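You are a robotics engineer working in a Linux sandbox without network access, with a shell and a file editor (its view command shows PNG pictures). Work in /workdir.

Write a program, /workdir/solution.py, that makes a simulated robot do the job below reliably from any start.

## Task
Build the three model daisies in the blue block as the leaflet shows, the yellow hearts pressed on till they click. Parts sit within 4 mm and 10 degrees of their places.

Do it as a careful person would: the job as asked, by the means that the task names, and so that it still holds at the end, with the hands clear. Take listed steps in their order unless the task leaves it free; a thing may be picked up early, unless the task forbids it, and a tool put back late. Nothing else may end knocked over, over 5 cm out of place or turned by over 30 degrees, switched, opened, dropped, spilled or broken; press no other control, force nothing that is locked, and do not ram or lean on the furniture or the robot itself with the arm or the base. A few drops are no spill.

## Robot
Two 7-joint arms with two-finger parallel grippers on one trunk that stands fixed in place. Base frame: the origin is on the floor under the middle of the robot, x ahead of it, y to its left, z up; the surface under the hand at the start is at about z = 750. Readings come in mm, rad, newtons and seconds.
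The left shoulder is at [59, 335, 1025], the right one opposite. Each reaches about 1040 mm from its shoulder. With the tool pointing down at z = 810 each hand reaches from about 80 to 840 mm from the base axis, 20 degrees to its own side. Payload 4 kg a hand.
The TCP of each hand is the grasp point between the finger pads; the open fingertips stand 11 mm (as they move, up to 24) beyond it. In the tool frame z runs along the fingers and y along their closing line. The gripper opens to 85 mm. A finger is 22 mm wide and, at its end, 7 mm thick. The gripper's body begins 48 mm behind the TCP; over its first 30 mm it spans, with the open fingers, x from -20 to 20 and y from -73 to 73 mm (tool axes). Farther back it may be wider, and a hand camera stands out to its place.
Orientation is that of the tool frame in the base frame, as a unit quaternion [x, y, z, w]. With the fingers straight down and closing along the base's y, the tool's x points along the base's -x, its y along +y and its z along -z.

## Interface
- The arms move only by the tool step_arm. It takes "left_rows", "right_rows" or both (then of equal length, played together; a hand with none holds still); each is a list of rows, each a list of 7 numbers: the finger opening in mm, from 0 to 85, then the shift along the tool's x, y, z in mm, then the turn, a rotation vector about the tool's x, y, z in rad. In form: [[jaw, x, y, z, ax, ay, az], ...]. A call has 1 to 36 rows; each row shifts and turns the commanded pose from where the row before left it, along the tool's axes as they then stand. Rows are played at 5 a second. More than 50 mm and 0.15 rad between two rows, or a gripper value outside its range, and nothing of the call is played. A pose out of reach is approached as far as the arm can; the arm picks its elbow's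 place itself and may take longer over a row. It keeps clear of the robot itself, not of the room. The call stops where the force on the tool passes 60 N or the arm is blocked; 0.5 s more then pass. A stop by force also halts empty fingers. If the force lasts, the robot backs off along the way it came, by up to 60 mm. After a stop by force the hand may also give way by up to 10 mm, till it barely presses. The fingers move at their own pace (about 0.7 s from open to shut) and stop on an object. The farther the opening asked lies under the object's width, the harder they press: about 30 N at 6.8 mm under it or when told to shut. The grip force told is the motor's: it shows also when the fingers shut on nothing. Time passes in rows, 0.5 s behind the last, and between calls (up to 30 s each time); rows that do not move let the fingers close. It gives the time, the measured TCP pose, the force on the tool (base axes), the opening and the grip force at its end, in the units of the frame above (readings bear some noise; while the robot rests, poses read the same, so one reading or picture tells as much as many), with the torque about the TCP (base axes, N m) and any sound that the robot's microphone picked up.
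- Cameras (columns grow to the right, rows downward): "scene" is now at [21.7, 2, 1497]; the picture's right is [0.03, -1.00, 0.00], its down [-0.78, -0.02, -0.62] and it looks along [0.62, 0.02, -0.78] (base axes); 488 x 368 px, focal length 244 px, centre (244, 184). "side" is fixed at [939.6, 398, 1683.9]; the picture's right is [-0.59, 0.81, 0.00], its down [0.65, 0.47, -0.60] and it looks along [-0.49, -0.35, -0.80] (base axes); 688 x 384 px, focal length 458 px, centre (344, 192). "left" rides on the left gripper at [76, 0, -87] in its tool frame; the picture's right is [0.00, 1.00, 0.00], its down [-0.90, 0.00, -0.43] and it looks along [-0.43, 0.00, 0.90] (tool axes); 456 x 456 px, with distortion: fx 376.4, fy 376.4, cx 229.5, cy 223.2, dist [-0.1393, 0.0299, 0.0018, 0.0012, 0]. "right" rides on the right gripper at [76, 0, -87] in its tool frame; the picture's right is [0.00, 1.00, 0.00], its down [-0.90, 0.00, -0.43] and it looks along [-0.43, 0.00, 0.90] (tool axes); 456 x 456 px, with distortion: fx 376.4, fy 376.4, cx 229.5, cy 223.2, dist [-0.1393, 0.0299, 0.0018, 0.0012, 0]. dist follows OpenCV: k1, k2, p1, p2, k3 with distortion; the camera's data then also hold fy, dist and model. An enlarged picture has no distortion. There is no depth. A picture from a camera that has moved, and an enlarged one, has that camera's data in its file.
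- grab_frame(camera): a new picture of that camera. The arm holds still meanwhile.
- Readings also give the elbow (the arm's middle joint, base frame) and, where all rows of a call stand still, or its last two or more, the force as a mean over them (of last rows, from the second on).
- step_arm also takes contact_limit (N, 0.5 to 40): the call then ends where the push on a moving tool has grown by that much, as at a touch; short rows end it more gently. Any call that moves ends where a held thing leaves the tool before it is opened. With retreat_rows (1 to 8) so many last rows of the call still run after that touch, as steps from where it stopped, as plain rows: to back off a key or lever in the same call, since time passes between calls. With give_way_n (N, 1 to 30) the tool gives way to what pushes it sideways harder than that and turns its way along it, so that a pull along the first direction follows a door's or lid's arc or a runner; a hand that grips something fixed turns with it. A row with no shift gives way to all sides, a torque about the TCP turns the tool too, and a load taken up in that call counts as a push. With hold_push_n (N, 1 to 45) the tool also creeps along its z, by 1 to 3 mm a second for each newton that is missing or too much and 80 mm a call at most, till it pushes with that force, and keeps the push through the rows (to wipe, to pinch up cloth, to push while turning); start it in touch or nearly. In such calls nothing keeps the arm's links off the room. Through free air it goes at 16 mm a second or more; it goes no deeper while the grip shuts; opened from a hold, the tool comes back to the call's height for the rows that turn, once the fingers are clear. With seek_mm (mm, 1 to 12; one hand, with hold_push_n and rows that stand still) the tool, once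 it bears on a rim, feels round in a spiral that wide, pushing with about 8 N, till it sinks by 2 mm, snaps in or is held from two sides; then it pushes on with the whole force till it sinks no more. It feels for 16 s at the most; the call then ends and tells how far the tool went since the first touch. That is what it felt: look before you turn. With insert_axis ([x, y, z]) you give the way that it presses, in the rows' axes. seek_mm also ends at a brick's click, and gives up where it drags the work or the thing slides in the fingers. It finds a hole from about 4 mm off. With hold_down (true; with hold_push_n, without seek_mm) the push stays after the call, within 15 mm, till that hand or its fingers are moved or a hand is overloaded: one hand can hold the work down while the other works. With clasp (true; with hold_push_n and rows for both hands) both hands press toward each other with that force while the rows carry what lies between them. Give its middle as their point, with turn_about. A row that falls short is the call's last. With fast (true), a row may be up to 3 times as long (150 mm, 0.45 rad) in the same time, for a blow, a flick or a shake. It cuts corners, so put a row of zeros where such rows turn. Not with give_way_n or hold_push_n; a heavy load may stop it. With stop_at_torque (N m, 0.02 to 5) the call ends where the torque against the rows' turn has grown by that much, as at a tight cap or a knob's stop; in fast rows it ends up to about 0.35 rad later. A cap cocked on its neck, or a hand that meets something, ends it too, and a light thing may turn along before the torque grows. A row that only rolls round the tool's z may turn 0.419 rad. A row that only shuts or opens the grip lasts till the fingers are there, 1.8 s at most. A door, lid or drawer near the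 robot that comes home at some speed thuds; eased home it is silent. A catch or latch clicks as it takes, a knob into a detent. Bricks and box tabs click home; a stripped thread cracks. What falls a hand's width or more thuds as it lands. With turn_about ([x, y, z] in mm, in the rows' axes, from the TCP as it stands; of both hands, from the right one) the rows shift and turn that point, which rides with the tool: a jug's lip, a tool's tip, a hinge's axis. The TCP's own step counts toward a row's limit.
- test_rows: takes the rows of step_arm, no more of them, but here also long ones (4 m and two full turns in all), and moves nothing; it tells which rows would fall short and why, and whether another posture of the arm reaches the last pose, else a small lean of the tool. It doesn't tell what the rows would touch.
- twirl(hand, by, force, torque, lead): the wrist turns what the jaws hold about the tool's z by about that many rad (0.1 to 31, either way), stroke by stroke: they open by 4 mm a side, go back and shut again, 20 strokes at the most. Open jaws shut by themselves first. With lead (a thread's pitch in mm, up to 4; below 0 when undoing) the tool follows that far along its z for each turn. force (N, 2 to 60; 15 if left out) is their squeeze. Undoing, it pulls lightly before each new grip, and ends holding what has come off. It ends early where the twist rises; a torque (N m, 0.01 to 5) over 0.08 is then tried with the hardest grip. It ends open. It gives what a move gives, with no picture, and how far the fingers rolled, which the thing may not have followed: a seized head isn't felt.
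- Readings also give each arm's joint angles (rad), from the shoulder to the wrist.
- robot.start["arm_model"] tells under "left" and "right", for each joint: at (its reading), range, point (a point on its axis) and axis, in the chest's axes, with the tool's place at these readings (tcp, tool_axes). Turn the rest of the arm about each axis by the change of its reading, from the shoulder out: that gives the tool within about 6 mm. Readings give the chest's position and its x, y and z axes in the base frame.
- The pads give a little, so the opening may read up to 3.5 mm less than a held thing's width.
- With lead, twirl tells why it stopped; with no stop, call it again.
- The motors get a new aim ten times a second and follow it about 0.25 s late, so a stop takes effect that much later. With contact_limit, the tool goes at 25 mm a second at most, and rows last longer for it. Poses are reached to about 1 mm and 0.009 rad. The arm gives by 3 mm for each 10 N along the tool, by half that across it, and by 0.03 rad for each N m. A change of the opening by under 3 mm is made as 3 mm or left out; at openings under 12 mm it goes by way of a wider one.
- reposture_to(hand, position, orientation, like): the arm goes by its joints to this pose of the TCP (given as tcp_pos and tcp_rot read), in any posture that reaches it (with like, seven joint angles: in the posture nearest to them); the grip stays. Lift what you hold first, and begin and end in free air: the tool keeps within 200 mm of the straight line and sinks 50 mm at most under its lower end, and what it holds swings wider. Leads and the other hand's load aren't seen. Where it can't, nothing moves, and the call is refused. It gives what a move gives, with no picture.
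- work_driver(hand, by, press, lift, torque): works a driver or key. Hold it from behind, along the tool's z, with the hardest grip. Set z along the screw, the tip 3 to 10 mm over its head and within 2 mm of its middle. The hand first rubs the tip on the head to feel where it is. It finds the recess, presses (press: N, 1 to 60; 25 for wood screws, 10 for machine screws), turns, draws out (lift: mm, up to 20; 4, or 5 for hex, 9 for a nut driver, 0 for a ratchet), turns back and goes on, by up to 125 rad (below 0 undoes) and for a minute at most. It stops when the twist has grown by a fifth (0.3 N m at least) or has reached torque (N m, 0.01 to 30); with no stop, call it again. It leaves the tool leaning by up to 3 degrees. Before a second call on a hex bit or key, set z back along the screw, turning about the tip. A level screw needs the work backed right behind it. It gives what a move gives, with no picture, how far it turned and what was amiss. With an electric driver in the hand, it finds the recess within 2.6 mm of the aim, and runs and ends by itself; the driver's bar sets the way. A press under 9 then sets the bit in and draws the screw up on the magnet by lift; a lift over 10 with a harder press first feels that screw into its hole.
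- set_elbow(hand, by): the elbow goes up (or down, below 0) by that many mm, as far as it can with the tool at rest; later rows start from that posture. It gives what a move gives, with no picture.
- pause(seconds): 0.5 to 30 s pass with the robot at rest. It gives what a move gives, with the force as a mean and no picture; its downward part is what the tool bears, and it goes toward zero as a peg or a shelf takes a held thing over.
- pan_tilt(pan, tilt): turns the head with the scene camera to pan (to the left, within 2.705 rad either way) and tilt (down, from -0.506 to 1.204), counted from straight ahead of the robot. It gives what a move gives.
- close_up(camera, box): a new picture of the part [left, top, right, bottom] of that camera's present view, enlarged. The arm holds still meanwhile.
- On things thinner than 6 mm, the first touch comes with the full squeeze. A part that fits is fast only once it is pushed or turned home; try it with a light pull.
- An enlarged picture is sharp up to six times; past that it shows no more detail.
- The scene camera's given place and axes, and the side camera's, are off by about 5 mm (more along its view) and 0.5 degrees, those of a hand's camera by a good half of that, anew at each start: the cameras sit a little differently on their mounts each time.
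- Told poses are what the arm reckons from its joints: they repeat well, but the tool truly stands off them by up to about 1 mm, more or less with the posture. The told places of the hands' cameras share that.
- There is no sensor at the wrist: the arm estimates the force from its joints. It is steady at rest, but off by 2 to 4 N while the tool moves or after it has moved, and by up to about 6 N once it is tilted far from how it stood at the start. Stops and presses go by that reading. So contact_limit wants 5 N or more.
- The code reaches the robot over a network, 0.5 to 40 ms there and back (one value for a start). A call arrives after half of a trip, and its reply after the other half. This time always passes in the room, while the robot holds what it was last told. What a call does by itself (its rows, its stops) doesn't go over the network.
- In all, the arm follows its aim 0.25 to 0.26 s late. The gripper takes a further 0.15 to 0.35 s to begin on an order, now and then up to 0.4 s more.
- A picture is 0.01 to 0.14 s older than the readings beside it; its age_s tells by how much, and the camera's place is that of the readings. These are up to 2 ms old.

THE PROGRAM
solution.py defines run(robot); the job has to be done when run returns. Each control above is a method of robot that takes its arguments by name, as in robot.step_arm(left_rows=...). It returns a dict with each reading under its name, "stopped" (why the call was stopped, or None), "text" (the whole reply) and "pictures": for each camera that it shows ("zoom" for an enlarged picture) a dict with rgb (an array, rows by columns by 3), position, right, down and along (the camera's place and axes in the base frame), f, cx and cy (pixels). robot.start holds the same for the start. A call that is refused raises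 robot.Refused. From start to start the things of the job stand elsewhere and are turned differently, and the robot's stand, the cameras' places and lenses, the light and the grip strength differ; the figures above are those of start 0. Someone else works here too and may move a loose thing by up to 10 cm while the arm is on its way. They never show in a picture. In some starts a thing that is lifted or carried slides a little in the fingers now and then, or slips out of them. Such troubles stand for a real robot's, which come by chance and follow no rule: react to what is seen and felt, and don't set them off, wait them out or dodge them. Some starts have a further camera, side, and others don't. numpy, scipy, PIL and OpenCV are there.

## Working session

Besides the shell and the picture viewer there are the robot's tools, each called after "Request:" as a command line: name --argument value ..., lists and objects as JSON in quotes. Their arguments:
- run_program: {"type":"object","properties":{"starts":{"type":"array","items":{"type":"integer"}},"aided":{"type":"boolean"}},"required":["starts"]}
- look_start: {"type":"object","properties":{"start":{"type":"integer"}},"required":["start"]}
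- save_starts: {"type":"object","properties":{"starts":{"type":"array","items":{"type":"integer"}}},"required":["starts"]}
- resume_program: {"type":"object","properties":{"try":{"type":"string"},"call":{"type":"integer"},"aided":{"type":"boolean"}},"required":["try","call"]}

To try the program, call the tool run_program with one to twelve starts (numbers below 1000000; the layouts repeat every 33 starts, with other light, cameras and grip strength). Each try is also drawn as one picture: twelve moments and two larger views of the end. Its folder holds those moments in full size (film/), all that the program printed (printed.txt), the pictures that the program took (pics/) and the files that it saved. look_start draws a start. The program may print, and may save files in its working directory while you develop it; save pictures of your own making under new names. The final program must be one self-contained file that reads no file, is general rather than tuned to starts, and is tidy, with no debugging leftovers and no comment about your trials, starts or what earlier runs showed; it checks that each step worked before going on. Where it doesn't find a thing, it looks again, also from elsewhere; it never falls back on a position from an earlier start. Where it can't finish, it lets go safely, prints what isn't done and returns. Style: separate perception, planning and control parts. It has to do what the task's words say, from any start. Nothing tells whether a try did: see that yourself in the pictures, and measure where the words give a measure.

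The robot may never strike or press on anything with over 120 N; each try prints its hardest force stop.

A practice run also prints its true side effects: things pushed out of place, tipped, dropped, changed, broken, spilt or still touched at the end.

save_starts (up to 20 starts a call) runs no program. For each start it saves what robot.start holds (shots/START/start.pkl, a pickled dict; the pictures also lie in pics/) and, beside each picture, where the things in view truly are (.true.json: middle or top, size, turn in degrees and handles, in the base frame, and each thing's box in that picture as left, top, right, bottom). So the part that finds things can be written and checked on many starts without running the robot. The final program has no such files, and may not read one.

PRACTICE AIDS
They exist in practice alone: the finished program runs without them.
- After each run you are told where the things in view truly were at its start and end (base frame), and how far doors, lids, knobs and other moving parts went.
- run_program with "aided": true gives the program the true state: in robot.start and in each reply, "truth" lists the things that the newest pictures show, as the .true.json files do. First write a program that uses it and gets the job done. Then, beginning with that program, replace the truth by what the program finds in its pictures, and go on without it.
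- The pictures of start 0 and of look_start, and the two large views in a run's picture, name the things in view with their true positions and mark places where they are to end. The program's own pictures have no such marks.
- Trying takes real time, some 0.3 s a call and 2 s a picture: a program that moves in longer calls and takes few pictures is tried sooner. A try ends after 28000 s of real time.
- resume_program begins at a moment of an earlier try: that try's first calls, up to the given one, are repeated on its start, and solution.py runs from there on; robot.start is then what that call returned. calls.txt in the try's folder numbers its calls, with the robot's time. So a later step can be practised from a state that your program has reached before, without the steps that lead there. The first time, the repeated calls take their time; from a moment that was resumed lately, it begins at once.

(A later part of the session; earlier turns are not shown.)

```bash
cd /workdir; cat src/00_head.py src/05_shapes.py
```

```text
"""Build three model daisies in the blue block: stems, leaf pairs, calyxes, petal rings, hearts.

Lengths are in mm, poses are 4 x 4 matrices in the base frame. A part's own frame has its origin in
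the middle of its underside and z along its hole or shaft.
The file has five parts: geometry, perception, planning, control and the job itself.
"""
import contextlib
import itertools
from dataclasses import dataclass, field

import cv2
import numpy as np
from scipy.linalg import block_diag
from scipy.spatial.transform import Rotation

# ======================================================================================================
# Geometry
# ======================================================================================================

UP = np.array([0.0, 0.0, 1.0])
TOOL_DOWN = np.diag([-1.0, 1.0, -1.0])
TABLE_Z = 750.0
BOARD_Z = TABLE_Z + 12.0


class Setback(Exception):
    """A step didn't work; the caller may look again and retry."""


class Lost(Setback):
    """A thing can't be found, however one looks."""


def unit(v):
    return np.asarray(v, float) / np.linalg.norm(v)


def turn(axis, degrees):
    return Rotation.from_rotvec(unit(axis) * np.radians(degrees)).as_matrix()


def make_pose(rotation=None, position=(0.0, 0.0, 0.0)):
    pose = np.eye(4)
    if rotation is not None:
        pose[:3, :3] = rotation
    pose[:3, 3] = position
    return pose


def moved(pose, shift):
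    return make_pose(pose[:3, :3], pose[:3, 3] + shift)


def carry(pose, points):
    """Points given in a pose's frame, expressed in the frame that the pose is given in."""
    return np.asarray(points, float) @ pose[:3, :3].T + pose[:3, 3]


def turned(pose, rotation, pivot):
    return make_pose(rotation, pivot - rotation @ pivot) @ pose


def spun(pose, degrees):
    """A pose turned about its own z by each of some angles."""
    return np.array([pose @ make_pose(turn(UP, d)) for d in degrees])


def inverse(pose):
    return np.linalg.inv(pose)


def angle_between(a, b):
    return np.degrees(np.arctan2(np.linalg.norm(np.cross(a, b)), np.dot(a, b)))


def swing(a, b):
    """The shortest rotation that takes direction a to direction b."""
    axis = np.cross(a, b)
    if np.linalg.norm(axis) < 1e-9:
        axis = np.cross(a, [0.6, 0.8, 0.0])
    return turn(axis, angle_between(a, b))


def heading(degrees):
    return np.array([np.cos(np.radians(degrees)), np.sin(np.radians(degrees)), 0.0])


def azimuth(v):
    return np.degrees(np.arctan2(v[1], v[0]))


def hand_rotation(yaw, tilt):
    """The hand points down and leans by tilt toward the heading yaw; its camera is on top if tilt > 0."""
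    return turn(UP, yaw) @ TOOL_DOWN @ turn([0, 1, 0], tilt)


def grid(*axes):
    return np.array(list(itertools.product(*axes)), float)


def span(low, high, step):
    return np.linspace(low, high, int(np.ceil(abs(high - low) / step)) + 1)


CAMERA_MOUNT = make_pose(np.array([[0, 1, 0], [-0.9024, 0, -0.4309], [-0.4309, 0, 0.9024]]).T, [76.3, 0, -87])
PAD_HALF, PAD_TIP, PAD_BACK = 11.0, 24.3, -13.2     # finger pads in the tool frame, jaws nearly shut
PAD_MIDDLE = np.array([0.0, 0.0, PAD_TIP - 9])      # about where a held part touches them


# ======================================================================================================
# The kit
# ======================================================================================================

HOLE_DEPTH = 27.5
LEAN = 0.042            # a stem has play in its hole and leans by up to this slope


def lathe(*profile, sides=36):
    """The corners of a convex turned solid, from (radius, z) pairs."""
    return np.array([r * heading(a) + z * UP for r, z in profile for a in np.arange(sides) * 360 / sides])


def balls(points, radius):
    """Obstacles are kept as balls: rows of x, y, z and radius."""
    points = np.reshape(points, (-1, 3))
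    return np.c_[points, np.full(len(points), float(radius))]


def rod(a, b, radius):
    """Balls along a line."""
    count = int(np.linalg.norm(np.subtract(b, a)) / max(3.0, 0.6 * radius)) + 2
    return balls(np.linspace(a, b, count), radius)


@dataclass(eq=False)
class Shape:
    """A kind of thing, made up of convex solids."""
    name: str
    colour: str
    solids: list
    width: float = 0.0                          # between the pads
    bands: tuple = ()                           # stretches of the axis that the pads may hold
    seat: float = 0.0                           # how far its underside ends under the stem's tip
    marks: tuple = ()                           # dark patches on it: their corners, and the way that they face
    screens: tuple = ()                         # solids that hide its outline or have its colour
    finger_floor: float = -np.inf               # the fingers must stay this far over its underside
    ragged: float = 0.0                         # how far its true outline strays from that of the solids
    swell: float = 0.4                          # how much wider or narrower it may look
    is_round: bool = True
    leeway: float = 6.0                         # it may be let go within this height of its seat
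    catch: float = 1.2                          # it finds its way onto its place from this far aside

    def __post_init__(self):
        self.points = np.vstack(self.solids)
        self.bounds = (self.points.min(0), self.points.max(0))
        self.height = self.bounds[1][2]
        self.radius = np.linalg.norm(self.points[:, :2], axis=1).max()
        self.middle = UP * self.height / 2
        self.entry = self.seat or HOLE_DEPTH    # how far it slides from where it first meets its place


def mouths(radius, height):
    return (lathe((radius, height)), UP), (lathe((radius + 0.3, 0)), -UP)


def wing_solids():
    """Both wings of a leaf pair, in short slices; each rib is distance from the hub's axis, half width, z."""
    ribs = [(6, 3.2, 2.8), (10, 3.9, 5.2), (13.4, 6.4, 6.9), (17, 6.0, 7.9), (20.7, 8.1, 8.2), (24, 6.2, 7.9),
            (27.9, 7.7, 6.8), (31, 4.8, 5.3), (35, 4.2, 3.1), (37.2, 1.0, 1.6)]
    sections = [grid([x], (-w, w), (z - 0.5, z + 0.5)) for x, w, z in ribs]
    return [np.vstack(pair) * (side, 1, 1) for side in (1, -1) for pair in zip(sections, sections[1:])]


def stem_shape(size, length):
    shoulder, collar = length - CALYX.seat, length - LEAF.seat
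    solids = [lathe((2.0, 0), (3.5, 2), (3.5, shoulder), sides=24),
              lathe((3.5, collar - 6.5), (6, collar - 2), (6, collar), sides=24),
              lathe((2, shoulder), (2, length - 2), (1.1, length), sides=24)]
    spots = [spot for spot in (length - 60, length - 139) if 60 < spot < 125]
    stem = Shape(f"{size} stem", "green", solids, 7.0, tuple((spot - 14, spot + 14) for spot in spots),
                 leeway=13.0, catch=3.5)
    stem.middle = UP * shoulder / 2
    return stem


LEAF = Shape("leaf pair", "green", [lathe((7, 0), (7, 14))] + wing_solids(), 14.0, ((0.5, 14),), 81.0,
             mouths(3.9, 14), is_round=False, catch=2.5)
CALYX = Shape("calyx", "green", [lathe((7.2, 0), (8.9, 2), (8.9, 11))], 17.8, ((2, 11),), 26.0,
              mouths(2.3, 11))
RING = Shape("petal ring", "white", [lathe((28.7, 1), (28.7, 2.5)), lathe((6.5, 0), (6.5, 12))], 13.0, ((3, 12),), 15.0,
             mouths(2.3, 12), finger_floor=4.3, ragged=1.8)
HEART = Shape("heart", "yellow", [lathe((11, 0), (11, 10.5), (9.7, 13), (6.5, 15), (0, 16))], 22.0, ((0, 11),), 11.0,
              ((lathe((7.7, 0)), -UP),), finger_floor=1.5, catch=2.0)
FITTINGS = (LEAF, CALYX, RING, HEART)           # in the leaflet's order
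STEMS = (stem_shape("short", 141), stem_shape("tall", 211), stem_shape("medium", 176))
HOLES = (80.0, 0.0, -80.0)                      # along the block, from its left end: one for each of STEMS
BLOCK = Shape("block", "blue", [np.vstack([grid((-118 + a, 118 - a), (-42 + b, 42 - b), (c, 34 - c))
                                           for a, b, c in ((0, 3, 3), (3, 0, 3), (3, 3, 0), (1.3, 1.3, 1.3))])],
              marks=[(lathe((6.0, 34)) + (along, 0, 0), UP) for along in HOLES], swell=1.5, is_round=False)
LEAFLET_LEAN = make_pose(turn((1, 0, 0), 27))
LEAFLET = Shape("leaflet", "white", [carry(LEAFLET_LEAN, grid((-213, 213), (-1, 0), (0, 290)))])
REST_HEIGHT, REST_PLACES = 16.0, (36, 114)      # a stem lies this high over the board, on rests this far from its tip


@dataclass(eq=False)
class Part:
    shape: Shape
    pose: np.ndarray

    @property
    def middle(self):
        return carry(self.pose, self.shape.middle)

    @property
    def tilt(self):
        return angle_between(self.pose[:3, 2], UP)

    @property
    def lowest(self):
        return carry(self.pose, self.shape.points)[:, 2].min()

    @property
    def balls(self):
        shape = self.shape
        if shape in STEMS:
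            collar = shape.height - LEAF.seat - 3
            local = [rod(3.5 * UP, (shape.height - CALYX.seat - 2) * UP, 3.5), balls(collar * UP, 6),
                     rod((shape.height - CALYX.seat) * UP, (shape.height - 2) * UP, 2)]
        elif shape is BLOCK:
            local = [balls(grid(span(-114, 114, 7), span(-38, 38, 7), [30]), 4)]
        elif shape is LEAFLET:
            props = [(x, y, z) for x, y, z in grid((-165, 165), span(-140, -35, 25), span(15, 215, 25)) if z < -2 * y - 45]
            local = [balls(carry(LEAFLET_LEAN, grid(span(-209, 209, 11), [-4], span(4, 286, 11))), 7), balls(props, 20)]
        elif shape is RING:
            local = [balls(lathe(*((r, 1) for r in (10, 15, 20, 25, 29))), 2), balls(5.5 * UP, 6.5)]
        elif shape is LEAF:
            local = [balls(shape.points, 0.5)]
        else:
            local = [balls(lathe((shape.radius - 3, 3), (shape.radius - 3, shape.height - 3), sides=10), 3)]
        local = np.vstack(local)
        return np.c_[carry(self.pose, local[:, :3]), local[:, 3]]


def swollen(solids, margin):
    return [(solid[:, None] + margin * np.vstack([np.eye(3), -np.eye(3)])).reshape(-1, 3) for solid in solids]


def rest_balls(stem):
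    """The two rests under a lying stem."""
    frames = [make_pose(turn(UP, azimuth(stem.pose[:3, 2])), (*carry(stem.pose, (stem.shape.height - d) * UP)[:2], BOARD_Z))
              for d in REST_PLACES]
    return np.vstack([balls(carry(frame, grid((-2, 2), (-10, -5, 5, 10), (8, 15))), 3) for frame in frames])


@dataclass(eq=False)
class Daisy:
    """One of the three flowers: its hole and the parts that it has so far, the stem first."""
    stem: Shape
    along: float
    parts: list = field(default_factory=list)
    has_clicked: bool = False

    @property
    def shapes(self):
        return (self.stem,) + FITTINGS

    def has(self, shape):
        return any(part.shape is shape for part in self.parts)

    def seat(self, shape):
        """The pose of a fitting that sits in its place, but for its turn about the stem."""
        return self.parts[0].pose @ make_pose(None, (self.stem.height - shape.seat) * UP)

    def leaning(self, foot, point):
        """The move that takes the stem's foot to one place and leans it through another."""
        pose = self.parts[0].pose
        return make_pose(swing(pose[:3, 2], point - foot) @ pose[:3, :3], foot) @ inverse(pose)

    def leanings(self, foot, step):
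        """Moves to all the leans that the stem may have, with its tip a step apart."""
        tips = grid(*[span(-LEAN * self.stem.height, LEAN * self.stem.height, step)] * 2, [self.stem.height])
        return [self.leaning(foot, foot + tip) for tip in tips]

    def move(self, change):
        for part in self.parts:
            part.pose = change @ part.pose


class Scene:
    """What is known of the things on the table."""

    def __init__(self):
        self.block = self.board = self.leaflet = None
        self.loose = []
        self.daisies = [Daisy(stem, along) for stem, along in zip(STEMS, HOLES)]
        self.fixtures = {"stand": np.vstack([rod((60, side * 330, 740), (60, side * 330, 1000), 62) for side in (1, -1)]
                                            + [rod((0, 0, 740), (0, 0, 1560), 60)])}

    def hole(self, daisy):
        """The pose of a stem that stands in the daisy's hole."""
        return self.block.pose @ make_pose(None, (daisy.along, 0, BLOCK.height - HOLE_DEPTH))

    def foot(self, daisy):
        return self.hole(daisy)[:3, 3]

    def leaf_turn(self, pose):
        """By how many degrees a leaf pair is turned from the block's length."""
        return (azimuth(pose[:3, 0]) - azimuth(self.block.pose[:3, 0]) + 90) % 180 - 90

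    def move_block(self, pose):
        self.block = self.block or Part(BLOCK, pose)
        for daisy in self.daisies:
            daisy.move(pose @ inverse(self.block.pose))
        self.block.pose = pose

    def remove(self, part):
        for parts in [self.loose] + [daisy.parts for daisy in self.daisies]:
            if part in parts:
                parts.remove(part)

    @property
    def standing(self):
        """The block, what is built in it, and the leaflet."""
        things = [self.block, self.leaflet] + [part for daisy in self.daisies for part in daisy.parts]
        return [thing for thing in things if thing is not None]

    def obstacles(self, without=()):
        return np.vstack([t.balls for t in self.standing + self.loose if t not in without] + list(self.fixtures.values()))
```

```bash
cd /workdir; cat src/10_view.py src/15_survey.py
```

```text
# ======================================================================================================
# Perception: pictures, and fitting a shape to their edges
# ======================================================================================================

COLOURS = {     # from the logarithms of red, green and blue: a measure that is high on the thing, and a clear step in it
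    "green": (lambda r, g, b: np.minimum(g - r, g - b), 0.2),
    "yellow": (lambda r, g, b: r - b, 0.35),
    "blue": (lambda r, g, b: b - r, 0.2),
    "white": (lambda r, g, b: b, 0.15),
    "dark": (lambda r, g, b: -g, 0.3),
}


class View:
    """An undistorted picture with its camera. Hidden marks the pixels that the hand itself takes up."""

    def __init__(self, picture, camera=None):
        self.rgb = np.asarray(picture["rgb"])
        self.f = picture["f"]
        self.centre = np.array([picture["cx"], picture["cy"]]) - 0.5
        told = make_pose(np.column_stack([picture[k] for k in ("right", "down", "along")]), picture["position"])
        self.camera = told if camera is None else camera
        self.hidden = np.zeros(self.rgb.shape[:2], np.uint8)
        self._layers = {}

    def layer(self, colour):
        if colour not in self._layers:
            logs = np.log(cv2.GaussianBlur(self.rgb.astype(np.float32), (0, 0), 0.9) + 7)
            self._layers[colour] = COLOURS[colour][0](*logs.transpose(2, 0, 1))
        return self._layers[colour]

    def scale(self, points):
        """Pixels for each mm at these points."""
        return self.f / np.maximum((np.asarray(points) - self.camera[:3, 3]) @ self.camera[:3, 2], 5.0)

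    def project(self, points):
        return self.centre + self.scale(points)[..., None] * ((np.asarray(points) - self.camera[:3, 3]) @ self.camera[:3, :2])

    def rays(self, pixels):
        offsets = (np.asarray(pixels, float) - self.centre) / self.f
        return offsets @ self.camera[:3, :2].T + self.camera[:3, 2]

    def on_plane(self, pixels, z):
        rays = self.rays(pixels)
        return self.camera[:3, 3] + rays * (z - self.camera[2, 3]) / np.minimum(rays[..., 2:], -0.02)

    def cover(self, solids):
        """The mask of convex solids."""
        mask = np.zeros_like(self.hidden)
        for solid in solids:
            cv2.fillConvexPoly(mask, cv2.convexHull(np.int32(self.project(solid) * 8)), 1, shift=3)
        return mask


def sample(image, pixels, outside=None):
    """Values of an image at pixels in an array of shape (rows, columns, 2)."""
    border = cv2.BORDER_REPLICATE if outside is None else cv2.BORDER_CONSTANT
    return cv2.remap(image, np.float32(pixels), None, cv2.INTER_LINEAR, borderMode=border, borderValue=outside or 0)


def along_polygon(view, corners, spacing):
    """Points along a convex polygon in space, a spacing in pixels apart, and its outward normals in the picture."""
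    pixels = view.project(corners)
    order = cv2.convexHull(np.float32(pixels), returnPoints=False)[:, 0]
    order = np.r_[order, order[0]]
    sides = np.diff(pixels[order], axis=0)
    lengths = np.linalg.norm(sides, axis=1) + 1e-9
    marks = np.r_[0, np.cumsum(lengths)]
    places = np.arange(spacing / 2, marks[-1], max(spacing, marks[-1] / 3000))
    index = np.searchsorted(marks, places) - 1
    share = ((places - marks[index]) / lengths[index])[:, None]
    points = (1 - share) * corners[order[index]] + share * corners[order[index + 1]]
    return points, (sides[:, ::-1] * (1, -1) / lengths[:, None])[index]


def expected_edges(shape, pose, view, spacing=4.0):
    """The edges that a shape should show in a view: points, outward normals, the colour within, how ragged."""
    solids = [carry(pose, solid) for solid in shape.solids]
    points, normals = map(np.vstack, zip(*(along_polygon(view, solid, spacing) for solid in solids)))
    covered = view.cover(solids + [carry(pose, screen) for screen in shape.screens])
    edges = [(points, normals, shape.colour, shape.ragged, covered | view.hidden)]
    for corners, facing in shape.marks:
        if unit(view.camera[:3, 3] - carry(pose, corners.mean(0))) @ pose[:3, :3] @ facing > 0.3:
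            edges.append((*along_polygon(view, carry(pose, corners), spacing / 2), "dark", 0.0, view.hidden))
    for points, normals, colour, slack, blocked in edges:
        if len(points):
            free = sample(blocked, [view.project(points) + 2.5 * normals], outside=1)[0] == 0
            if free.any():
                yield points[free], normals[free], colour, slack


def find_edges(view, points, normals, colour, reach):
    """For each expected edge point: how many mm farther out the edge truly is, and how clear it is (0 to 1)."""
    scale = view.scale(points)[:, None]
    step = max(0.75, reach * np.median(scale) / 16)
    count, gap = int(np.ceil(reach * np.median(scale) / step)) + 1, max(1, round(2 / step))
    offsets = np.arange(-count - gap, count + gap + 1) * step
    pixels = view.project(points)[:, None] + offsets[:, None] * normals[:, None]
    profile, hidden = sample(view.layer(colour), pixels), sample(view.hidden, pixels, outside=1)
    fall = (profile[:, :-2 * gap] - profile[:, 2 * gap:]) * ((hidden[:, :-2 * gap] | hidden[:, 2 * gap:]) == 0)
    offsets = offsets[gap:-gap]
    peaks = fall[:, 1:-1] * (fall[:, 1:-1] >= np.maximum(fall[:, :-2], fall[:, 2:]))
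    rows, best = np.arange(len(points)), 1 + np.argmax(peaks * (1 - 0.5 * (offsets[1:-1] / offsets[-1]) ** 2), axis=1)
    before, peak, after = (fall[rows, best + k] for k in (-1, 0, 1))
    nudge = np.clip((after - before) / np.maximum(2 * (2 * peak - before - after), 1e-6), -0.5, 0.5)
    clarity = np.clip(1.3 * peak / COLOURS[colour][1] - 0.3, 0, 1) * (peak >= np.maximum(before, after))
    return (offsets[best] + nudge * step) / scale[:, 0], clarity


def freedom(turns=(), shifts=()):
    """The ways in which a pose may give: axes with degrees, and directions with mm, that it is likely to be off by."""
    return np.array([np.r_[unit(axis) * np.radians(size), 0, 0, 0] for axis, size in turns]
                    + [np.r_[0, 0, 0, unit(way) * size] for way, size in shifts]).T


def fit(sights, pose, pivot, ways, reaches):
    """Move a thing from a first pose till its edges lie on those seen, which are sought within each reach in turn.

    Sights are pairs of a shape and a view. Blur and gloss let each outline seem a little too wide or too narrow,
    so its swell is fitted along with the pose.
    """
    amounts, fitted = np.zeros(ways.shape[1]), pose
    for reach in np.repeat(reaches, 2):
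        slopes, swells, misses, clarities, slacks = [], [], [], [], []
        for shape, view in sights:
            for points, normals, colour, slack in expected_edges(shape, fitted, view):
                miss, clarity = find_edges(view, points, normals, colour, reach + 1.5 * slack)
                aside = ((view.project(points) - view.centre) * normals).sum(1, keepdims=True) / view.f
                push = normals @ view.camera[:3, :2].T - aside * view.camera[:3, 2]
                slopes.append(np.c_[np.cross(points - pivot - ways[3:] @ amounts, push), push] @ ways)
                swells.append(np.full((len(miss), 1), shape.swell))
                misses.append(miss)
                clarities.append(clarity)
                slacks.append(np.full(len(miss), slack))
        if not slopes:
            break
        slopes, misses, clarities, slacks = map(np.concatenate, (slopes, misses, clarities, slacks))
        slopes, so_far = np.c_[slopes, block_diag(*swells)], np.r_[amounts, np.zeros(len(swells))]
        change = np.zeros_like(so_far)
        for strictness in (1.0, 0.5, 0.3):
            left = (misses - slopes @ change) / (strictness * reach + slacks)
            weights = clarities / (1 + left ** 2) ** 2 / (0.7 + slacks) ** 2
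            change = np.linalg.solve(slopes.T @ (weights[:, None] * slopes) + np.eye(len(so_far)),
                                     slopes.T @ (weights * misses) - so_far)
        amounts = amounts + change[:len(amounts)]
        fitted = moved(turned(pose, Rotation.from_rotvec(ways[:3] @ amounts).as_matrix(), pivot), ways[3:] @ amounts)
    return fitted


def support(sights, pose):
    """How well the views bear out a pose: about the share of its outline that is seen, more if its marks show too.

    The ends of a long thing count as much as its sides, and a short stretch of outline for less than a long one.
    """
    outlines, marks = [], []
    for shape, view in sights:
        tolerance = max(0.7, shape.swell)
        for points, normals, colour, slack in expected_edges(shape, pose, view):
            miss, clarity = find_edges(view, points, normals, colour, 1.5 * (tolerance + slack))
            miss = miss - np.clip(np.median(miss), -shape.swell, shape.swell)
            agreement = clarity * np.exp(-(miss / (tolerance + 1.7 * slack)) ** 2)
            if colour == "dark":
                marks.append(agreement.mean())
            else:
                seen = np.linalg.det(normals.T @ (agreement[:, None] * normals) + 0.5 * np.eye(2))
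                expected = np.linalg.det(normals.T @ normals + 1.5 * np.eye(2))
                outlines.append(np.sqrt(seen / expected) * min(1.0, len(miss) / (0.5 * len(miss) + 25)))
    if not outlines:
        return 0.0
    return np.prod(outlines) ** (1 / len(outlines)) + 0.25 * np.sum(np.array(marks) - 0.2) / len(sights)


def best_fit(sights, poses, middle, ways, reaches, keep=3):
    """The best fit from several first poses, and its support. Middle is the point of the thing that it turns about."""
    for stage in (reaches[:-1], reaches[-1:]):
        poses = [fit(sights, pose, carry(pose, middle), ways, stage) for pose in poses]
        poses = sorted(poses, key=lambda pose: -support(sights, pose))[:keep]
    return poses[0], support(sights, poses[0])


# ======================================================================================================
# Perception: what lies where on the table
# ======================================================================================================

WORK_AREA = np.array([[130.0, -620.0], [900.0, 620.0]])


class Overhead:
    """Views laid out on a plane just over the board, one pixel to the mm; rows run along x, columns along y."""

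    def __init__(self, views, area, masked=()):
        self.corner = np.r_[np.round(area[0]), BOARD_Z + 4]
        points = self.corner + np.stack([*np.indices(np.int32(area[1] - area[0])), np.zeros(np.int32(area[1] - area[0]))], 2)
        rgb, inset = np.full(points.shape, 120, np.uint8), np.zeros(points.shape[:2])
        for view in views:
            pixels = view.project(points)
            hidden = cv2.dilate(view.cover(masked) | view.hidden, np.ones((7, 7)))
            margin = np.minimum(pixels, np.array(hidden.shape[::-1]) - 1 - pixels).min(2) * (sample(hidden, pixels) == 0)
            smooth = cv2.GaussianBlur(view.rgb, (0, 0), 0.35 * max(1.0, view.scale(points.mean((0, 1)))))
            rgb[margin > inset] = sample(smooth, pixels)[margin > inset]
            inset = np.maximum(inset, margin)
        self.seen = inset > 0
        self.red, self.green, self.blue = np.log(cv2.GaussianBlur(rgb.astype(np.float32), (0, 0), 0.7) + 7).transpose(2, 0, 1)

    def blobs(self, mask, least_area, opening=2):
        """The connected patches of a mask as arrays of points, the largest first."""
        mask = cv2.morphologyEx(np.uint8(mask & self.seen), cv2.MORPH_OPEN, np.ones((opening, opening)))
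        count, labels, stats, _ = cv2.connectedComponentsWithStats(mask)
        large = sorted((i for i in range(1, count) if stats[i, 4] >= least_area), key=lambda i: -stats[i, 4])
        return [self.corner + np.pad(np.argwhere(labels == i), ((0, 0), (0, 1))) for i in large]


def bounding_box(points):
    """The tightest rectangle round points on a level: its pose, with x along it, its length and its width."""
    centre, (length, width), angle = cv2.minAreaRect(np.float32(points[:, :2]))
    if length < width:
        length, width, angle = width, length, angle + 90
    return make_pose(turn(UP, angle % 180), (*centre, points[0, 2])), length, width


def slide_into_place(part, views, reaches, give=12.0, twist=5.0):
    """Fit a thing that stands flat."""
    ways = freedom([(UP, twist)], [((1, 0, 0), give), ((0, 1, 0), give)])
    part.pose = fit([(part.shape, view) for view in views], part.pose, part.middle, ways, reaches)


def spot_block(overhead, views):
    blueness = overhead.blue - overhead.red
    for least in (0.2, 0.1, 0.3):
        for blob in overhead.blobs((blueness > least) & (overhead.blue > overhead.green), 9000, 5):
            pose, length, width = bounding_box(blob)
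            if 220 < length < 275 and 70 < width < 125:
                sight = unit(pose[:3, 3] - views[0].camera[:3, 3])
                block = Part(BLOCK, make_pose(pose[:3, :3], pose[:3, 3] + sight * 16 / sight[2]))
                block.pose[2, 3] = BOARD_Z
                slide_into_place(block, views, (12, 6, 3))
                return block
    return None


def spot_board(overhead, block):
    """The wooden board round the block."""
    warmth = overhead.red - overhead.blue
    row, column = np.int32(block.middle - overhead.corner)[:2]
    around = warmth[max(0, row - 150):row + 30, max(0, column - 230):column + 230]
    wood = np.percentile(around, 60)
    for blob in overhead.blobs((warmth > wood - 0.2) & (warmth < wood + 0.5), 40000, 9):
        if np.linalg.norm(blob - block.middle, axis=1).min() < 110:
            pose, length, width = bounding_box(blob)
            solid = grid((-length / 2, length / 2), (-width / 2, width / 2), (0, BOARD_Z - TABLE_Z))
            return Part(Shape("board", "yellow", [solid]), make_pose(pose[:3, :3], (*pose[:2, 3], TABLE_Z))), wood
    return None, wood


def spot_leaflet(overhead, views, board, wood):
    """The leaflet, by its foot: the largest pale patch on the board."""
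    pale = (np.abs(overhead.red - overhead.blue - wood + 0.45) < 0.22) & overhead.seen
    points = carry(inverse(board.pose), overhead.corner + np.pad(np.argwhere(pale), ((0, 0), (0, 1))))
    pale[pale] = np.all(np.abs(points[:, :2]) < board.shape.bounds[1][:2] - 12, axis=1)
    blobs = overhead.blobs(cv2.morphologyEx(np.uint8(pale), cv2.MORPH_CLOSE, np.ones((9, 9))) > 0, 6000, 5)
    if not blobs:
        return None
    along, back = carry(inverse(board.pose), blobs[0])[:, :2].T * [[1], [-1]]
    rows = np.round(back - back.min()).astype(int)
    foot = back.min() + np.argmax(np.bincount(rows) > 150)
    ends = np.percentile(along[(back > foot) & (back < foot + 15)], (0, 100))
    leaflet = Part(LEAFLET, board.pose @ make_pose(None, (ends.mean(), -foot, BOARD_Z - TABLE_Z)))
    slide_into_place(leaflet, views, (10, 5, 3))
    return leaflet


def lying(shape, middle, yaw):
    """A part as it most likely lies: a stem on its rests, anything else upright."""
    rotation = turn(UP, yaw) @ turn((0, 1, 0), 90 if shape in STEMS else 0)
    height = REST_HEIGHT if shape in STEMS else shape.height / 2
    return Part(shape, make_pose(rotation, (*middle[:2], BOARD_Z + height) - rotation @ shape.middle))


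def stem_in(blob, axis, eye):
    """The stem whose shaft, without the thin peg, makes this blob."""
    along = (blob - blob.mean(0)) @ axis
    widths = np.convolve(np.bincount(np.int32(along - along.min())), np.ones(5), "same")
    ends = along.min() + np.flatnonzero(widths > 0.68 * np.median(widths))[[0, -1]]
    middle = blob.mean(0) + ends.mean() * axis
    nearer = (BOARD_Z + REST_HEIGHT - middle[2]) / (eye[2] - middle[2])
    shape = min(STEMS, key=lambda stem: abs(stem.height - CALYX.seat - np.ptp(ends) * (1 - nearer)))
    return lying(shape, middle + nearer * (eye - middle), azimuth(axis))


def spot_coloured(overhead, eye):
    """The green and yellow parts on an overhead map that was seen from the place eye."""
    red, green, blue = overhead.red, overhead.green, overhead.blue
    parts = []
    for blob in overhead.blobs(np.minimum(green - red, green - blue) > 0.2, 70):
        pose, length, width = bounding_box(blob)
        axis = np.linalg.svd(blob - blob.mean(0), full_matrices=False)[2][0]
        if length > 100 and len(blob) < 11.5 * length:
            parts.append(stem_in(blob, axis, eye))
        elif length > 38 and len(blob) > 250:
            parts.append(lying(LEAF, blob.mean(0), azimuth(axis)))
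        elif length <= 38 and width > 8:
            parts.append(lying(CALYX, pose[:3, 3], 0))
    for blob in overhead.blobs((green - blue > 0.9) & (red > green), 130, 4):
        if len(blob) < 1300:
            parts.append(lying(HEART, blob.mean(0), 0))
    return parts


def spot_rings(overhead):
    """Pale discs with the lines of petals in them, the clearest first."""
    rows, columns = np.indices((81, 81)) - 40
    radius, sector = np.hypot(rows, columns), np.int32(np.arctan2(rows, columns) % (2 * np.pi) / (np.pi / 4))

    def mean(image, where):
        return cv2.filter2D(np.float32(image), -1, np.float32(where / where.sum()))

    inner = mean(overhead.blue, radius < 20)
    steps = np.sort([inner - mean(overhead.blue, (radius > 33) & (radius < 38) & (sector == k)) for k in range(8)], axis=0)
    grain = mean(np.abs(overhead.blue - cv2.GaussianBlur(overhead.blue, (0, 0), 2.5)), radius < 17)
    tint = mean(np.abs(overhead.red - overhead.blue) + np.abs(overhead.red - overhead.green), radius < 20)
    score = np.minimum(steps[1] + 0.5 * steps[2:5].mean(0), 20 * grain) * (tint < 0.42) * (mean(overhead.seen, radius < 22) > 0.97)
    ranking = cv2.GaussianBlur(np.float32(score + steps.mean(0)), (0, 0), 3) * (score > 0.12)
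    parts = []
    while ranking.max() > 0.25 and len(parts) < 4:
        row, column = np.unravel_index(ranking.argmax(), ranking.shape)
        parts.append(lying(RING, overhead.corner + (row, column, 0), 0))
        cv2.circle(ranking, (int(column), int(row)), 42, 0, -1)
    return parts


def spot_parts(views, masked, block):
    """The loose parts, roughly placed. Those that show in front of the block's top lie on it."""
    overhead, eye = Overhead(views, WORK_AREA, masked), np.mean([view.camera[:3, 3] for view in views], axis=0)
    parts = spot_coloured(overhead, eye) + spot_rings(overhead)
    for part in parts:
        rise = (eye - part.middle) * (BLOCK.height + BOARD_Z - part.lowest) / (eye - part.middle)[2]
        if np.all(np.abs(carry(inverse(block.pose), part.middle + rise)[:2]) < BLOCK.bounds[1][:2]):
            part.pose = moved(part.pose, rise)
    return parts
```

```bash
cd /workdir; cat src/20_locate.py src/30_plan.py
```

```text
# ======================================================================================================
# Perception: close looks
# ======================================================================================================

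PAD_FACES = {0.0: (0.78, 5.83, -13.0, 21.45), 40.0: (22.06, 27.28, -14.47, 19.77)}    # by opening: y from, to, z from, to


def camera_mount(views):
    """How a hand's camera truly sits, and the support for it, from views of the pads in the tool's frame, by opening."""
    sights = []
    for opening, (inner, outer, back, tip) in PAD_FACES.items():
        faces, tips = ([grid([PAD_HALF], (side * inner, side * outer), z) for side in (1, -1)]
                       for z in ((back, tip - 3), (tip - 2.5, tip)))
        sights.append((Shape("pads", "white", faces, marks=[(end, (1, 0, 0)) for end in tips]), views[opening]))
    eye, across = CAMERA_MOUNT[:3, 3], CAMERA_MOUNT[:3, :2]
    starts = [make_pose(None, across @ shift) for shift in grid(*[span(-7, 7, 3.5)] * 2)]
    pose = best_fit(sights[:1], starts, eye, freedom((), [(way, 4) for way in across.T]), (2.5, 1.2))[0]
    ways = freedom([(axis, 0.35) for axis in np.eye(3)], [(way, 4) for way in np.eye(3)])
    pose = fit(sights, fit(sights[:1], pose, eye, ways, (1.0,)), eye, ways, (1.0, 0.6, 0.4))
    return inverse(pose) @ CAMERA_MOUNT, support(sights, pose)


def shifts(*sizes):
    """Freedom to shift by so many mm along the base's x, y and z, as far as sizes are given."""
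    return list(zip(np.eye(3), sizes))


def locate_block(guess, views, reaches):
    """The block's pose near a guess, or None."""
    ways = freedom([(UP, 3)], shifts(6, 6))
    pose, share = best_fit([(BLOCK, view) for view in views], [guess.pose], BLOCK.middle, ways, reaches)
    return pose if share > 0.2 else None


def resting_rotations(part):
    """The ways in which a part may have come to rest."""
    shape, rotation = part.shape, part.pose[:3, :3]
    if shape in STEMS:
        return [rotation, turn(UP, 180) @ rotation]
    if shape is LEAF:
        return [turn(UP, azimuth(rotation[:, 0])) @ turn((1, 0, 0), roll) for roll in (0, 180, 90, -90)]
    tipped = [] if shape is RING else [turn(heading(yaw), tilt) for yaw in range(0, 360, 30) for tilt in (80, 115)]
    return [np.eye(3), turn((1, 0, 0), 180)] + tipped


def levelled(part, views):
    """The part laid exactly flat where it lies nearly so, and turned about its axis so that its y is level."""
    shape, rotation = part.shape, part.pose[:3, :3]
    rest = min((0, 90, 180), key=lambda tilt: abs(tilt - part.tilt))
    is_flat = abs(rest - part.tilt) < (7 if shape in (CALYX, HEART) else 5) and shape not in STEMS
    if shape.is_round:
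        rotation = turn(UP, azimuth(rotation[:, 2])) @ turn((0, 1, 0), rest if is_flat else part.tilt)
    elif is_flat and rest != 90:
        rotation = swing(rotation[:, 2], UP * np.sign(rotation[2, 2])) @ rotation
    pose = make_pose(rotation, part.middle - rotation @ shape.middle)
    if is_flat:
        ways = freedom([(UP, 3)] if rest == 90 or not shape.is_round else [], shifts(8, 8, 8))
        pose = fit([(shape, view) for view in views], pose, part.middle, ways, (1.2, 0.8))
    return Part(shape, pose)


def locate_part(guess, views):
    """The part near a guess, from views from above and from the side, or None."""
    shape, rotations = guess.shape, resting_rotations(guess)
    sights = [(shape, view) for view in views]
    ways = freedom([(axis, 15) for axis in np.eye(3)], shifts(8, 8, 8))

    def poses(middles, rotations):
        return [make_pose(rotation, middle - rotation @ shape.middle) for middle in middles for rotation in rotations]

    pose, _ = best_fit(sights, poses([guess.middle, guess.middle - 11 * UP], rotations[:2]), shape.middle, ways, (8, 4, 2))
    pose, share = best_fit(sights, [pose] + poses([carry(pose, shape.middle)], rotations), shape.middle, ways, (3, 1.6, 0.9), 5)
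    part = levelled(Part(shape, pose), views)
    if share < 0.4 or not TABLE_Z - 6 < part.lowest < BOARD_Z + 45:
        return None
    floors = np.array([TABLE_Z, BOARD_Z] + [BOARD_Z + REST_HEIGHT - 6] * (shape in STEMS)) - part.lowest
    if np.abs(floors).min() < 3.5:
        part.pose = moved(part.pose, floors[np.abs(floors).argmin()] * UP)
        slide_into_place(part, views[:1], (1.5, 0.9), twist=0.5)
    return part


def relocate(part, view):
    """A lying part's pose as the hand over it sees it, or None if it isn't there."""
    ways = freedom([] if part.shape.is_round else [(UP, 3)], shifts(2, 2))
    pose, share = best_fit([(part.shape, view)], [part.pose], part.shape.middle, ways, (3, 1.6, 0.9))
    return pose if share > 0.35 else None


def board_edge(board, part, views):
    """Obstacles for the board near a part that lies beside it or over its edge."""
    if part.lowest > BOARD_Z - 4:
        return np.zeros((0, 4))
    board = Part(board.shape, board.pose)
    slide_into_place(board, views, (10, 5, 2.5, 1.2), twist=0.3)
    half = board.shape.bounds[1] - 2
    points = grid(span(-half[0], half[0], 4), span(-half[1], half[1], 4), half[2:])
    points = carry(board.pose, points)
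    return balls(points[np.linalg.norm(points - part.middle, axis=1) < 60 + part.shape.height / 2], 2)


def locate_load(shape, tool, load_pose, view):
    """A held part's pose in the tool's frame, and the support for it. It can slide, swivel and roll between the pads."""
    sights, (across, closing, along) = [(shape, view)], tool[:3, :3].T
    pose = tool @ load_pose
    grip = carry(inverse(load_pose), PAD_MIDDLE) * UP
    turns = [(across, 0.5), (along, 0.5)] + ([] if shape.is_round else [(pose[:3, 2], 5)])
    starts = spun(pose, (0,) if shape.is_round else (0, -6, 6))
    sight = unit(carry(pose, grip) - view.camera[:3, 3])
    ways = freedom(turns + [(closing, 0.6)], [(np.cross(closing, sight), 1.5), (closing, 0.6), (sight, 0.2)])
    steady = best_fit(sights, starts, grip, ways, (2.5, 1.4, 0.8))
    if steady[1] > 0.7:
        return inverse(tool) @ steady[0], steady[1]
    starts = [moved(turned(pose, turn(closing, swivel), carry(pose, grip)), slide * way) for swivel in (0, -8, 8, -18, 18, -32, 32)
              for way in (pose[:3, 2], np.cross(closing, pose[:3, 2])) for slide in (0, -5, 5)]
    ways = freedom(turns + [(closing, 5)], [(across, 3), (closing, 0.6), (along, 3)])
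    slipped = best_fit(sights, starts, grip, ways, (3, 1.6, 0.8))
    pose, share = slipped if slipped[1] > steady[1] + 0.15 else steady
    return inverse(tool) @ pose, share


def crown(daisy):
    """What shows in green of an unfinished daisy from above, in its stem's frame."""
    stem, last = daisy.stem, daisy.parts[-1].shape
    if last is RING:
        return Shape("tip", "green", [lathe((2, RING.height - RING.seat), (2, -2), (1.1, 0)) + stem.height * UP])
    solids = [stem.solids[-1], CALYX.solids[0] + (stem.height - CALYX.seat) * UP] if last is CALYX else stem.solids
    leaves = [carry(inverse(daisy.parts[0].pose) @ leaf.pose, solid) for leaf in daisy.parts[1:2] for solid in LEAF.solids]
    return Shape("tip", "green", solids, screens=swollen(leaves, 1.5))


def locate_stem(daisy, foot, view):
    """The pose of a stem that leans any way in its hole, or None."""
    starts = [change @ daisy.parts[0].pose for change in daisy.leanings(foot, 3.5)]
    ways = freedom([(axis, 1.5) for axis in np.eye(3)[:2]], shifts(1.2, 1.2))
    pose, share = best_fit([(crown(daisy), view)], starts, np.zeros(3), ways, (2.2, 1.2, 0.7))
    return pose if share > 0.4 else None


def locate_fitted(part, daisy, foot, views):
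    """The pose of a part that was put on a daisy, or None."""
    shape, sights = part.shape, [(part.shape, view) for view in views]
    turns = [(axis, 1.5) for axis in np.eye(3)[:2]] + ([] if shape.is_round else [(UP, 8)])
    ways = freedom(turns, shifts(4, 4, 4))
    starts = [moved(change @ part.pose, rise * UP) for change in daisy.leanings(foot, 7) for rise in (0, 7)]
    pose, share = best_fit(sights, starts, shape.middle, ways, (4, 2, 1))
    if share < 0.6 and not shape.is_round:
        starts = [pose, *spun(daisy.leaning(foot, foot + UP) @ part.pose, range(0, 180, 12))]
        pose, share = best_fit(sights, starts, shape.middle, ways, (7, 4, 2, 1))
    return pose if share > 0.4 else None


# ======================================================================================================
# Planning: arm postures, clearance, routes
# ======================================================================================================

ROW_SHIFT, ROW_TURN = 45.0, 0.135
HOME_JOINTS = np.array([0.1, 0.45, -0.1, 1.7, 0.05, 1.0, 0.3])       # the arms mirror each other
PARK_JOINTS = np.array([-0.65, 0.12, 0.0, 1.58, 0.0, 1.44, 0.75])
JOINT_LOW = np.array([-2.2, -0.3, -2.4, 0.25, -2.8, 0.15, -2.95])
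JOINT_HIGH = np.array([2.2, 1.9, 2.4, 2.48, 2.8, 2.0, 2.95])
JOINT_SLACK = np.array([0.5, 0.3, 0.5, 0.5, 0.5, 0.35, 0.35])


def to_station(pose):
    """A tool pose as position, lean and twist about the vertical: six numbers that interpolate well."""
    lean = swing(-UP, pose[:3, 2])
    twist = np.radians(azimuth((lean.T @ pose[:3, :3] @ TOOL_DOWN)[:, 0]))
    return np.r_[pose[:3, 3], Rotation.from_matrix(lean).as_rotvec()[:2], twist]


def to_poses(stations):
    flat = np.reshape(stations, (-1, 6))
    rotation = Rotation.from_rotvec(np.c_[flat[:, 3:5], np.zeros(len(flat))]) * Rotation.from_rotvec(flat[:, 5:] * UP)
    poses = np.tile(np.eye(4), (len(flat), 1, 1))
    poses[:, :3, :3] = rotation.as_matrix() @ TOOL_DOWN
    poses[:, :3, 3] = flat[:, :3]
    return poses.reshape(np.shape(stations)[:-1] + (4, 4))


def near_twist(station, twist):
    """The same station, its twist counted so that it lies nearest to the given one."""
    return np.r_[station[:5], twist + (station[5] - twist + np.pi) % (2 * np.pi) - np.pi]


def leg_rows(corners, shift=ROW_SHIFT):
    """How many rows each leg of a route takes, not rounded."""
    legs = np.diff(corners, axis=0)
    return np.maximum(np.linalg.norm(legs[:, :3], axis=1) / shift, np.linalg.norm(legs[:, 3:], axis=1) / ROW_TURN)


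def along_route(corners, shift=ROW_SHIFT, share=1.0):
    """Stations one row (or a share of a row) apart, without the first corner."""
    counts = np.maximum(1, np.ceil(leg_rows(corners, shift) / share).astype(int))
    return np.vstack([np.linspace(a, b, n + 1)[1:] for a, b, n in zip(corners, corners[1:], counts)])


def evenly(corners, count):
    marks = np.r_[0, np.cumsum(leg_rows(corners) + 1e-6)]
    return np.column_stack([np.interp(np.linspace(0, marks[-1], count + 1)[1:], marks, c) for c in np.transpose(corners)])


class Kinematics:
    """Foresees an arm's postures: it follows the tool with the least joint motion."""

    def __init__(self, start, side):
        model = start["arm_model"][side]
        chest = make_pose(np.transpose(start["chest axes"]), start["chest position"])
        self.zero = np.array(model["at"])
        self.points = carry(chest, model["point"])
        self.axes = np.array([unit(chest[:3, :3] @ a) for a in model["axis"]])
        self.tool = chest @ make_pose(np.transpose(model["tool_axes"]), model["tcp"])
        self.skews = np.array([np.cross(np.eye(3), a) for a in self.axes])

    def forward(self, joints):
        """Tool poses, joint places and joint axes for a batch of postures."""
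        rotation, shift = np.tile(np.eye(3), (len(joints), 1, 1)), np.zeros((len(joints), 3))
        points, axes = [], []
        for angle, point, axis, skew in zip((joints - self.zero).T, self.points, self.axes, self.skews):
            points.append(rotation @ point + shift)
            axes.append(rotation @ axis)
            angle = angle[:, None, None]
            rotation = rotation @ (np.eye(3) + np.sin(angle) * skew + (1 - np.cos(angle)) * (skew @ skew))
            shift = points[-1] - rotation @ point
        poses = np.tile(np.eye(4), (len(joints), 1, 1))
        poses[:, :3, :3], poses[:, :3, 3] = rotation, shift
        return poses @ self.tool, np.stack(points, 1), np.stack(axes, 1)

    def _correct(self, joints, goals):
        poses, points, axes = self.forward(joints)
        jacobian = np.concatenate([np.cross(axes, poses[:, None, :3, 3] - points) / 1000, axes], 2).transpose(0, 2, 1)
        twist = 0.5 * np.cross(poses[:, :3, :3], goals[:, :3, :3], axis=1).sum(2)
        error = np.c_[(goals[:, :3, 3] - poses[:, :3, 3]) / 1000, twist]
        gram = jacobian @ jacobian.transpose(0, 2, 1) + 2e-5 * np.eye(6)
        change = (jacobian.transpose(0, 2, 1) @ np.linalg.solve(gram, error[..., None]))[..., 0]
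        return joints + np.clip(change, -0.5, 0.5), np.linalg.norm(error, axis=1)

    def follow(self, joints, paths):
        """Postures along a batch of pose sequences, and their ease: 1 is comfortable, under 0 out of reach."""
        joints = np.tile(joints, (len(paths), 1))
        postures, ease = [], []
        for goals in paths.transpose(1, 0, 2, 3):
            for _ in range(3):
                joints, miss = self._correct(joints, goals)
            room = (np.minimum(joints - JOINT_LOW, JOINT_HIGH - joints) / JOINT_SLACK).min(1)
            postures.append(joints)
            ease.append(np.where(miss < 0.004, np.minimum(room, 1.0), -1.0))
        return np.stack(postures, 1), np.stack(ease, 1)

    def typical(self, poses):
        """The posture and ease that the arm has at each pose when it comes from its home posture."""
        home = to_station(self.forward(HOME_JOINTS[None])[0][0])
        goals = np.array([near_twist(to_station(p), home[5]) for p in poses])
        shares = np.linspace(0, 1, 15)[1:, None]
        postures, ease = self.follow(HOME_JOINTS, to_poses(home + shares * (goals - home)[:, None]))
        return postures[:, -1], ease[:, -1]


def finger_boxes(opening):
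    """Both fingers as boxes (low corner, high corner) in the tool frame."""
    inner = opening / 2
    short = max(0.0, 57.5 - np.sqrt(57.5 ** 2 - (inner - 5.5) ** 2) - 1.0)
    boxes = [((-PAD_HALF, inner, PAD_BACK), (PAD_HALF, inner + 7.5, PAD_TIP - short)),
             ((-8.5, inner + 7, PAD_BACK), (8.5, inner + 15, 19 - short)),
             ((-19.5, inner, -30), (19.5, inner + 30, PAD_BACK)),
             ((-19.5, min(inner, 8), -50), (19.5, min(inner + 46, 73), -30))]
    return boxes + [((lo[0], -hi[1], lo[2]), (hi[0], -lo[1], hi[2])) for lo, hi in boxes]


HAND_BOXES = [((-20, -70, -80), (20, 70, -48)), ((-36, -45, -140), (36, 45, -98)), ((-20, -55, -100), (20, 55, -80)),
              ((-54, -16, -118), (-28, 16, -80)), ((36, -14, -122), (97, 14, -80)),
              ((30, -47, -163), (78, 47, -136)), ((-42, -42, -350), (42, 42, -140))]
BOX_CORNERS = grid((-1, 1), (-1, 1), (-1, 1))


class Body:
    """Boxes that ride with the tool: fingers, hand, wrist and what the fingers hold."""

    def __init__(self, boxes, frames=None):
        low, high = np.array(boxes, float).transpose(1, 0, 2)
        frames = [np.eye(4)] * len(boxes) if frames is None else frames
        self.frames = np.array([f @ make_pose(None, c) for f, c in zip(frames, (low + high) / 2)])
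        self.halves = (high - low) / 2
        self.corners = np.vstack([carry(f, BOX_CORNERS * h) for f, h in zip(self.frames, self.halves)])

    @classmethod
    def of_hand(cls, opening, load=None, load_pose=None):
        boxes = finger_boxes(opening) + HAND_BOXES
        if load is None:
            return cls(boxes)
        return cls(boxes + [load.bounds], [np.eye(4)] * len(boxes) + [load_pose])

    def gap(self, pose, balls):
        """The least distance to balls (x, y, z, radius) with the tool at a pose."""
        local = carry(inverse(pose), balls[:, :3])
        near = np.all((local > self.corners.min(0) - 90) & (local < self.corners.max(0) + 90), axis=1)
        if not near.any():
            return 40.0
        inside = (local[None, near] - self.frames[:, None, :3, 3]) @ self.frames[:, :3, :3]
        beyond = np.abs(inside) - self.halves[:, None]
        distance = np.linalg.norm(np.maximum(beyond, 0), axis=2) + np.minimum(beyond.max(2), 0)
        return min(40.0, (distance - balls[near, 3]).min())

    def lowest(self, pose):
        return (self.corners @ pose[2, :3]).min() + pose[2, 3]


def arm_balls(kinematics, joints):
    """An arm with its hand, as an obstacle for the other arm."""
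    poses, points, _ = kinematics.forward(np.array([joints]))
    shoulder, elbow, wrist = points[0][[1, 3, 5]]
    hand = [rod(*carry(poses[0], [a, b]), r) for a, b, r in (
        ((0, 0, 15), (0, 0, -20), 32), ((0, -40, -55), (0, 40, -55), 36), ((0, 0, -100), (0, 0, -310), 55),
        ((70, -25, -150), (70, 25, -150), 30), ((76, 0, -100), (40, 0, -110), 28))]
    return np.vstack([rod(shoulder, elbow, 55), rod(elbow, wrist, 52)] + hand)


def forearm_gap(kinematics, postures, obstacles):
    """The least distance of the forearm to the obstacles and the board, over some postures."""
    points = kinematics.forward(postures)[1]
    elbow, wrist = points[:, 3], points[:, 5]
    tall = obstacles[obstacles[:, 2] + obstacles[:, 3] > BOARD_Z + 60]
    link = (wrist - elbow)[:, None]
    offset = tall[None, :, :3] - elbow[:, None]
    share = np.clip((offset * link).sum(2) / (link ** 2).sum(2), 0, 1)
    gaps = np.linalg.norm(offset - share[..., None] * link, axis=2) - tall[:, 3]
    return min(gaps.min(), np.minimum(elbow, wrist)[:, 2].min() - BOARD_Z - 50) - 52


def detours(start, goal):
    """Batches of routes between two stations, the plain ones first."""
    yield [[start, goal]]
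    arches = []
    for height in max(start[2], goal[2]) + np.array([0, 35, 70, 120, 170, 230]):
        over_start, over_goal = np.r_[start[:2], height, start[3:]], np.r_[goal[:2], height, goal[3:]]
        arches += [[start, over_start, goal], [start, over_goal, goal], [start, over_start, over_goal, goal]]
    yield arches
    random = np.random.default_rng(0)
    for reach in (0.6, 1.0, 1.4):
        batch = []
        for _ in range(70):
            shares = np.sort(random.uniform(-0.15, 1.15, random.integers(1, 4)).clip(0, 1))
            vias = start + shares[:, None] * (goal - start)
            vias[:, :5] += reach * random.normal(size=(len(shares), 5)) * [60, 60, 30, 0.25, 0.25]
            vias[:, 2] += reach * random.uniform(0, 130)
            batch.append([start, *vias, goal])
        yield batch


def find_route(kinematics, joints, start, goal, body, obstacles):
    """Corners of a free route from one tool pose to another that the arm can follow, or None."""
    floor = min(BOARD_Z + 35, body.lowest(start) - 1, body.lowest(goal) - 1)
    start_gap, goal_gap = body.gap(start, obstacles), body.gap(goal, obstacles)
    first = to_station(start)
    last = near_twist(to_station(goal), first[5])
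    ends = [last, last - np.r_[np.zeros(5), np.copysign(2 * np.pi, last[5] - first[5])]]
    present_ease = kinematics.follow(joints, start[None, None])[1][0, 0]
    present_gap = forearm_gap(kinematics, joints[None], obstacles)

    def is_free(route):
        for pose in to_poses(along_route(route, share=0.4)):
            wanted = min(18.0, start_gap - 1 + 0.15 * np.linalg.norm(pose[:3, 3] - start[:3, 3]),
                         goal_gap - 1 + 0.15 * np.linalg.norm(pose[:3, 3] - goal[:3, 3]))
            if body.lowest(pose) < floor or body.gap(pose, obstacles) < wanted:
                return False
        return True

    for batches in zip(*(detours(first, end) for end in ends)):
        routes = sorted((np.array(r) for batch in batches for r in batch), key=lambda r: leg_rows(r).sum())
        routes = [r for r in routes if abs(r[-1, 5] - first[5]) < 6.0]
        count = int(np.clip(leg_rows(routes[-1]).sum() / 1.5, 4, 45))
        postures, ease = kinematics.follow(joints, to_poses(np.array([evenly(r, count) for r in routes])))
        usable = (ease.min(1) > min(0.0, present_ease - 0.05)) & (ease[:, -1] > 0)
        for index in np.flatnonzero(usable):
            if forearm_gap(kinematics, postures[index], obstacles) > min(10, present_gap - 2) and is_free(routes[index]):
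                return routes[index]
    return None


def looking_pose(target, yaw, slant, distance, pitch=11.0):
    """The tool pose whose camera sees the target from a distance, looking toward yaw at a slant from straight down.

    The target is seen pitch degrees over the picture's middle, clear of the fingers.
    """
    rotation = hand_rotation(yaw, 25.5 - slant - pitch)
    sight = np.sin(np.radians(slant)) * heading(yaw) - np.cos(np.radians(slant)) * UP
    return make_pose(rotation, target - distance * sight - rotation @ CAMERA_MOUNT[:3, 3])
```

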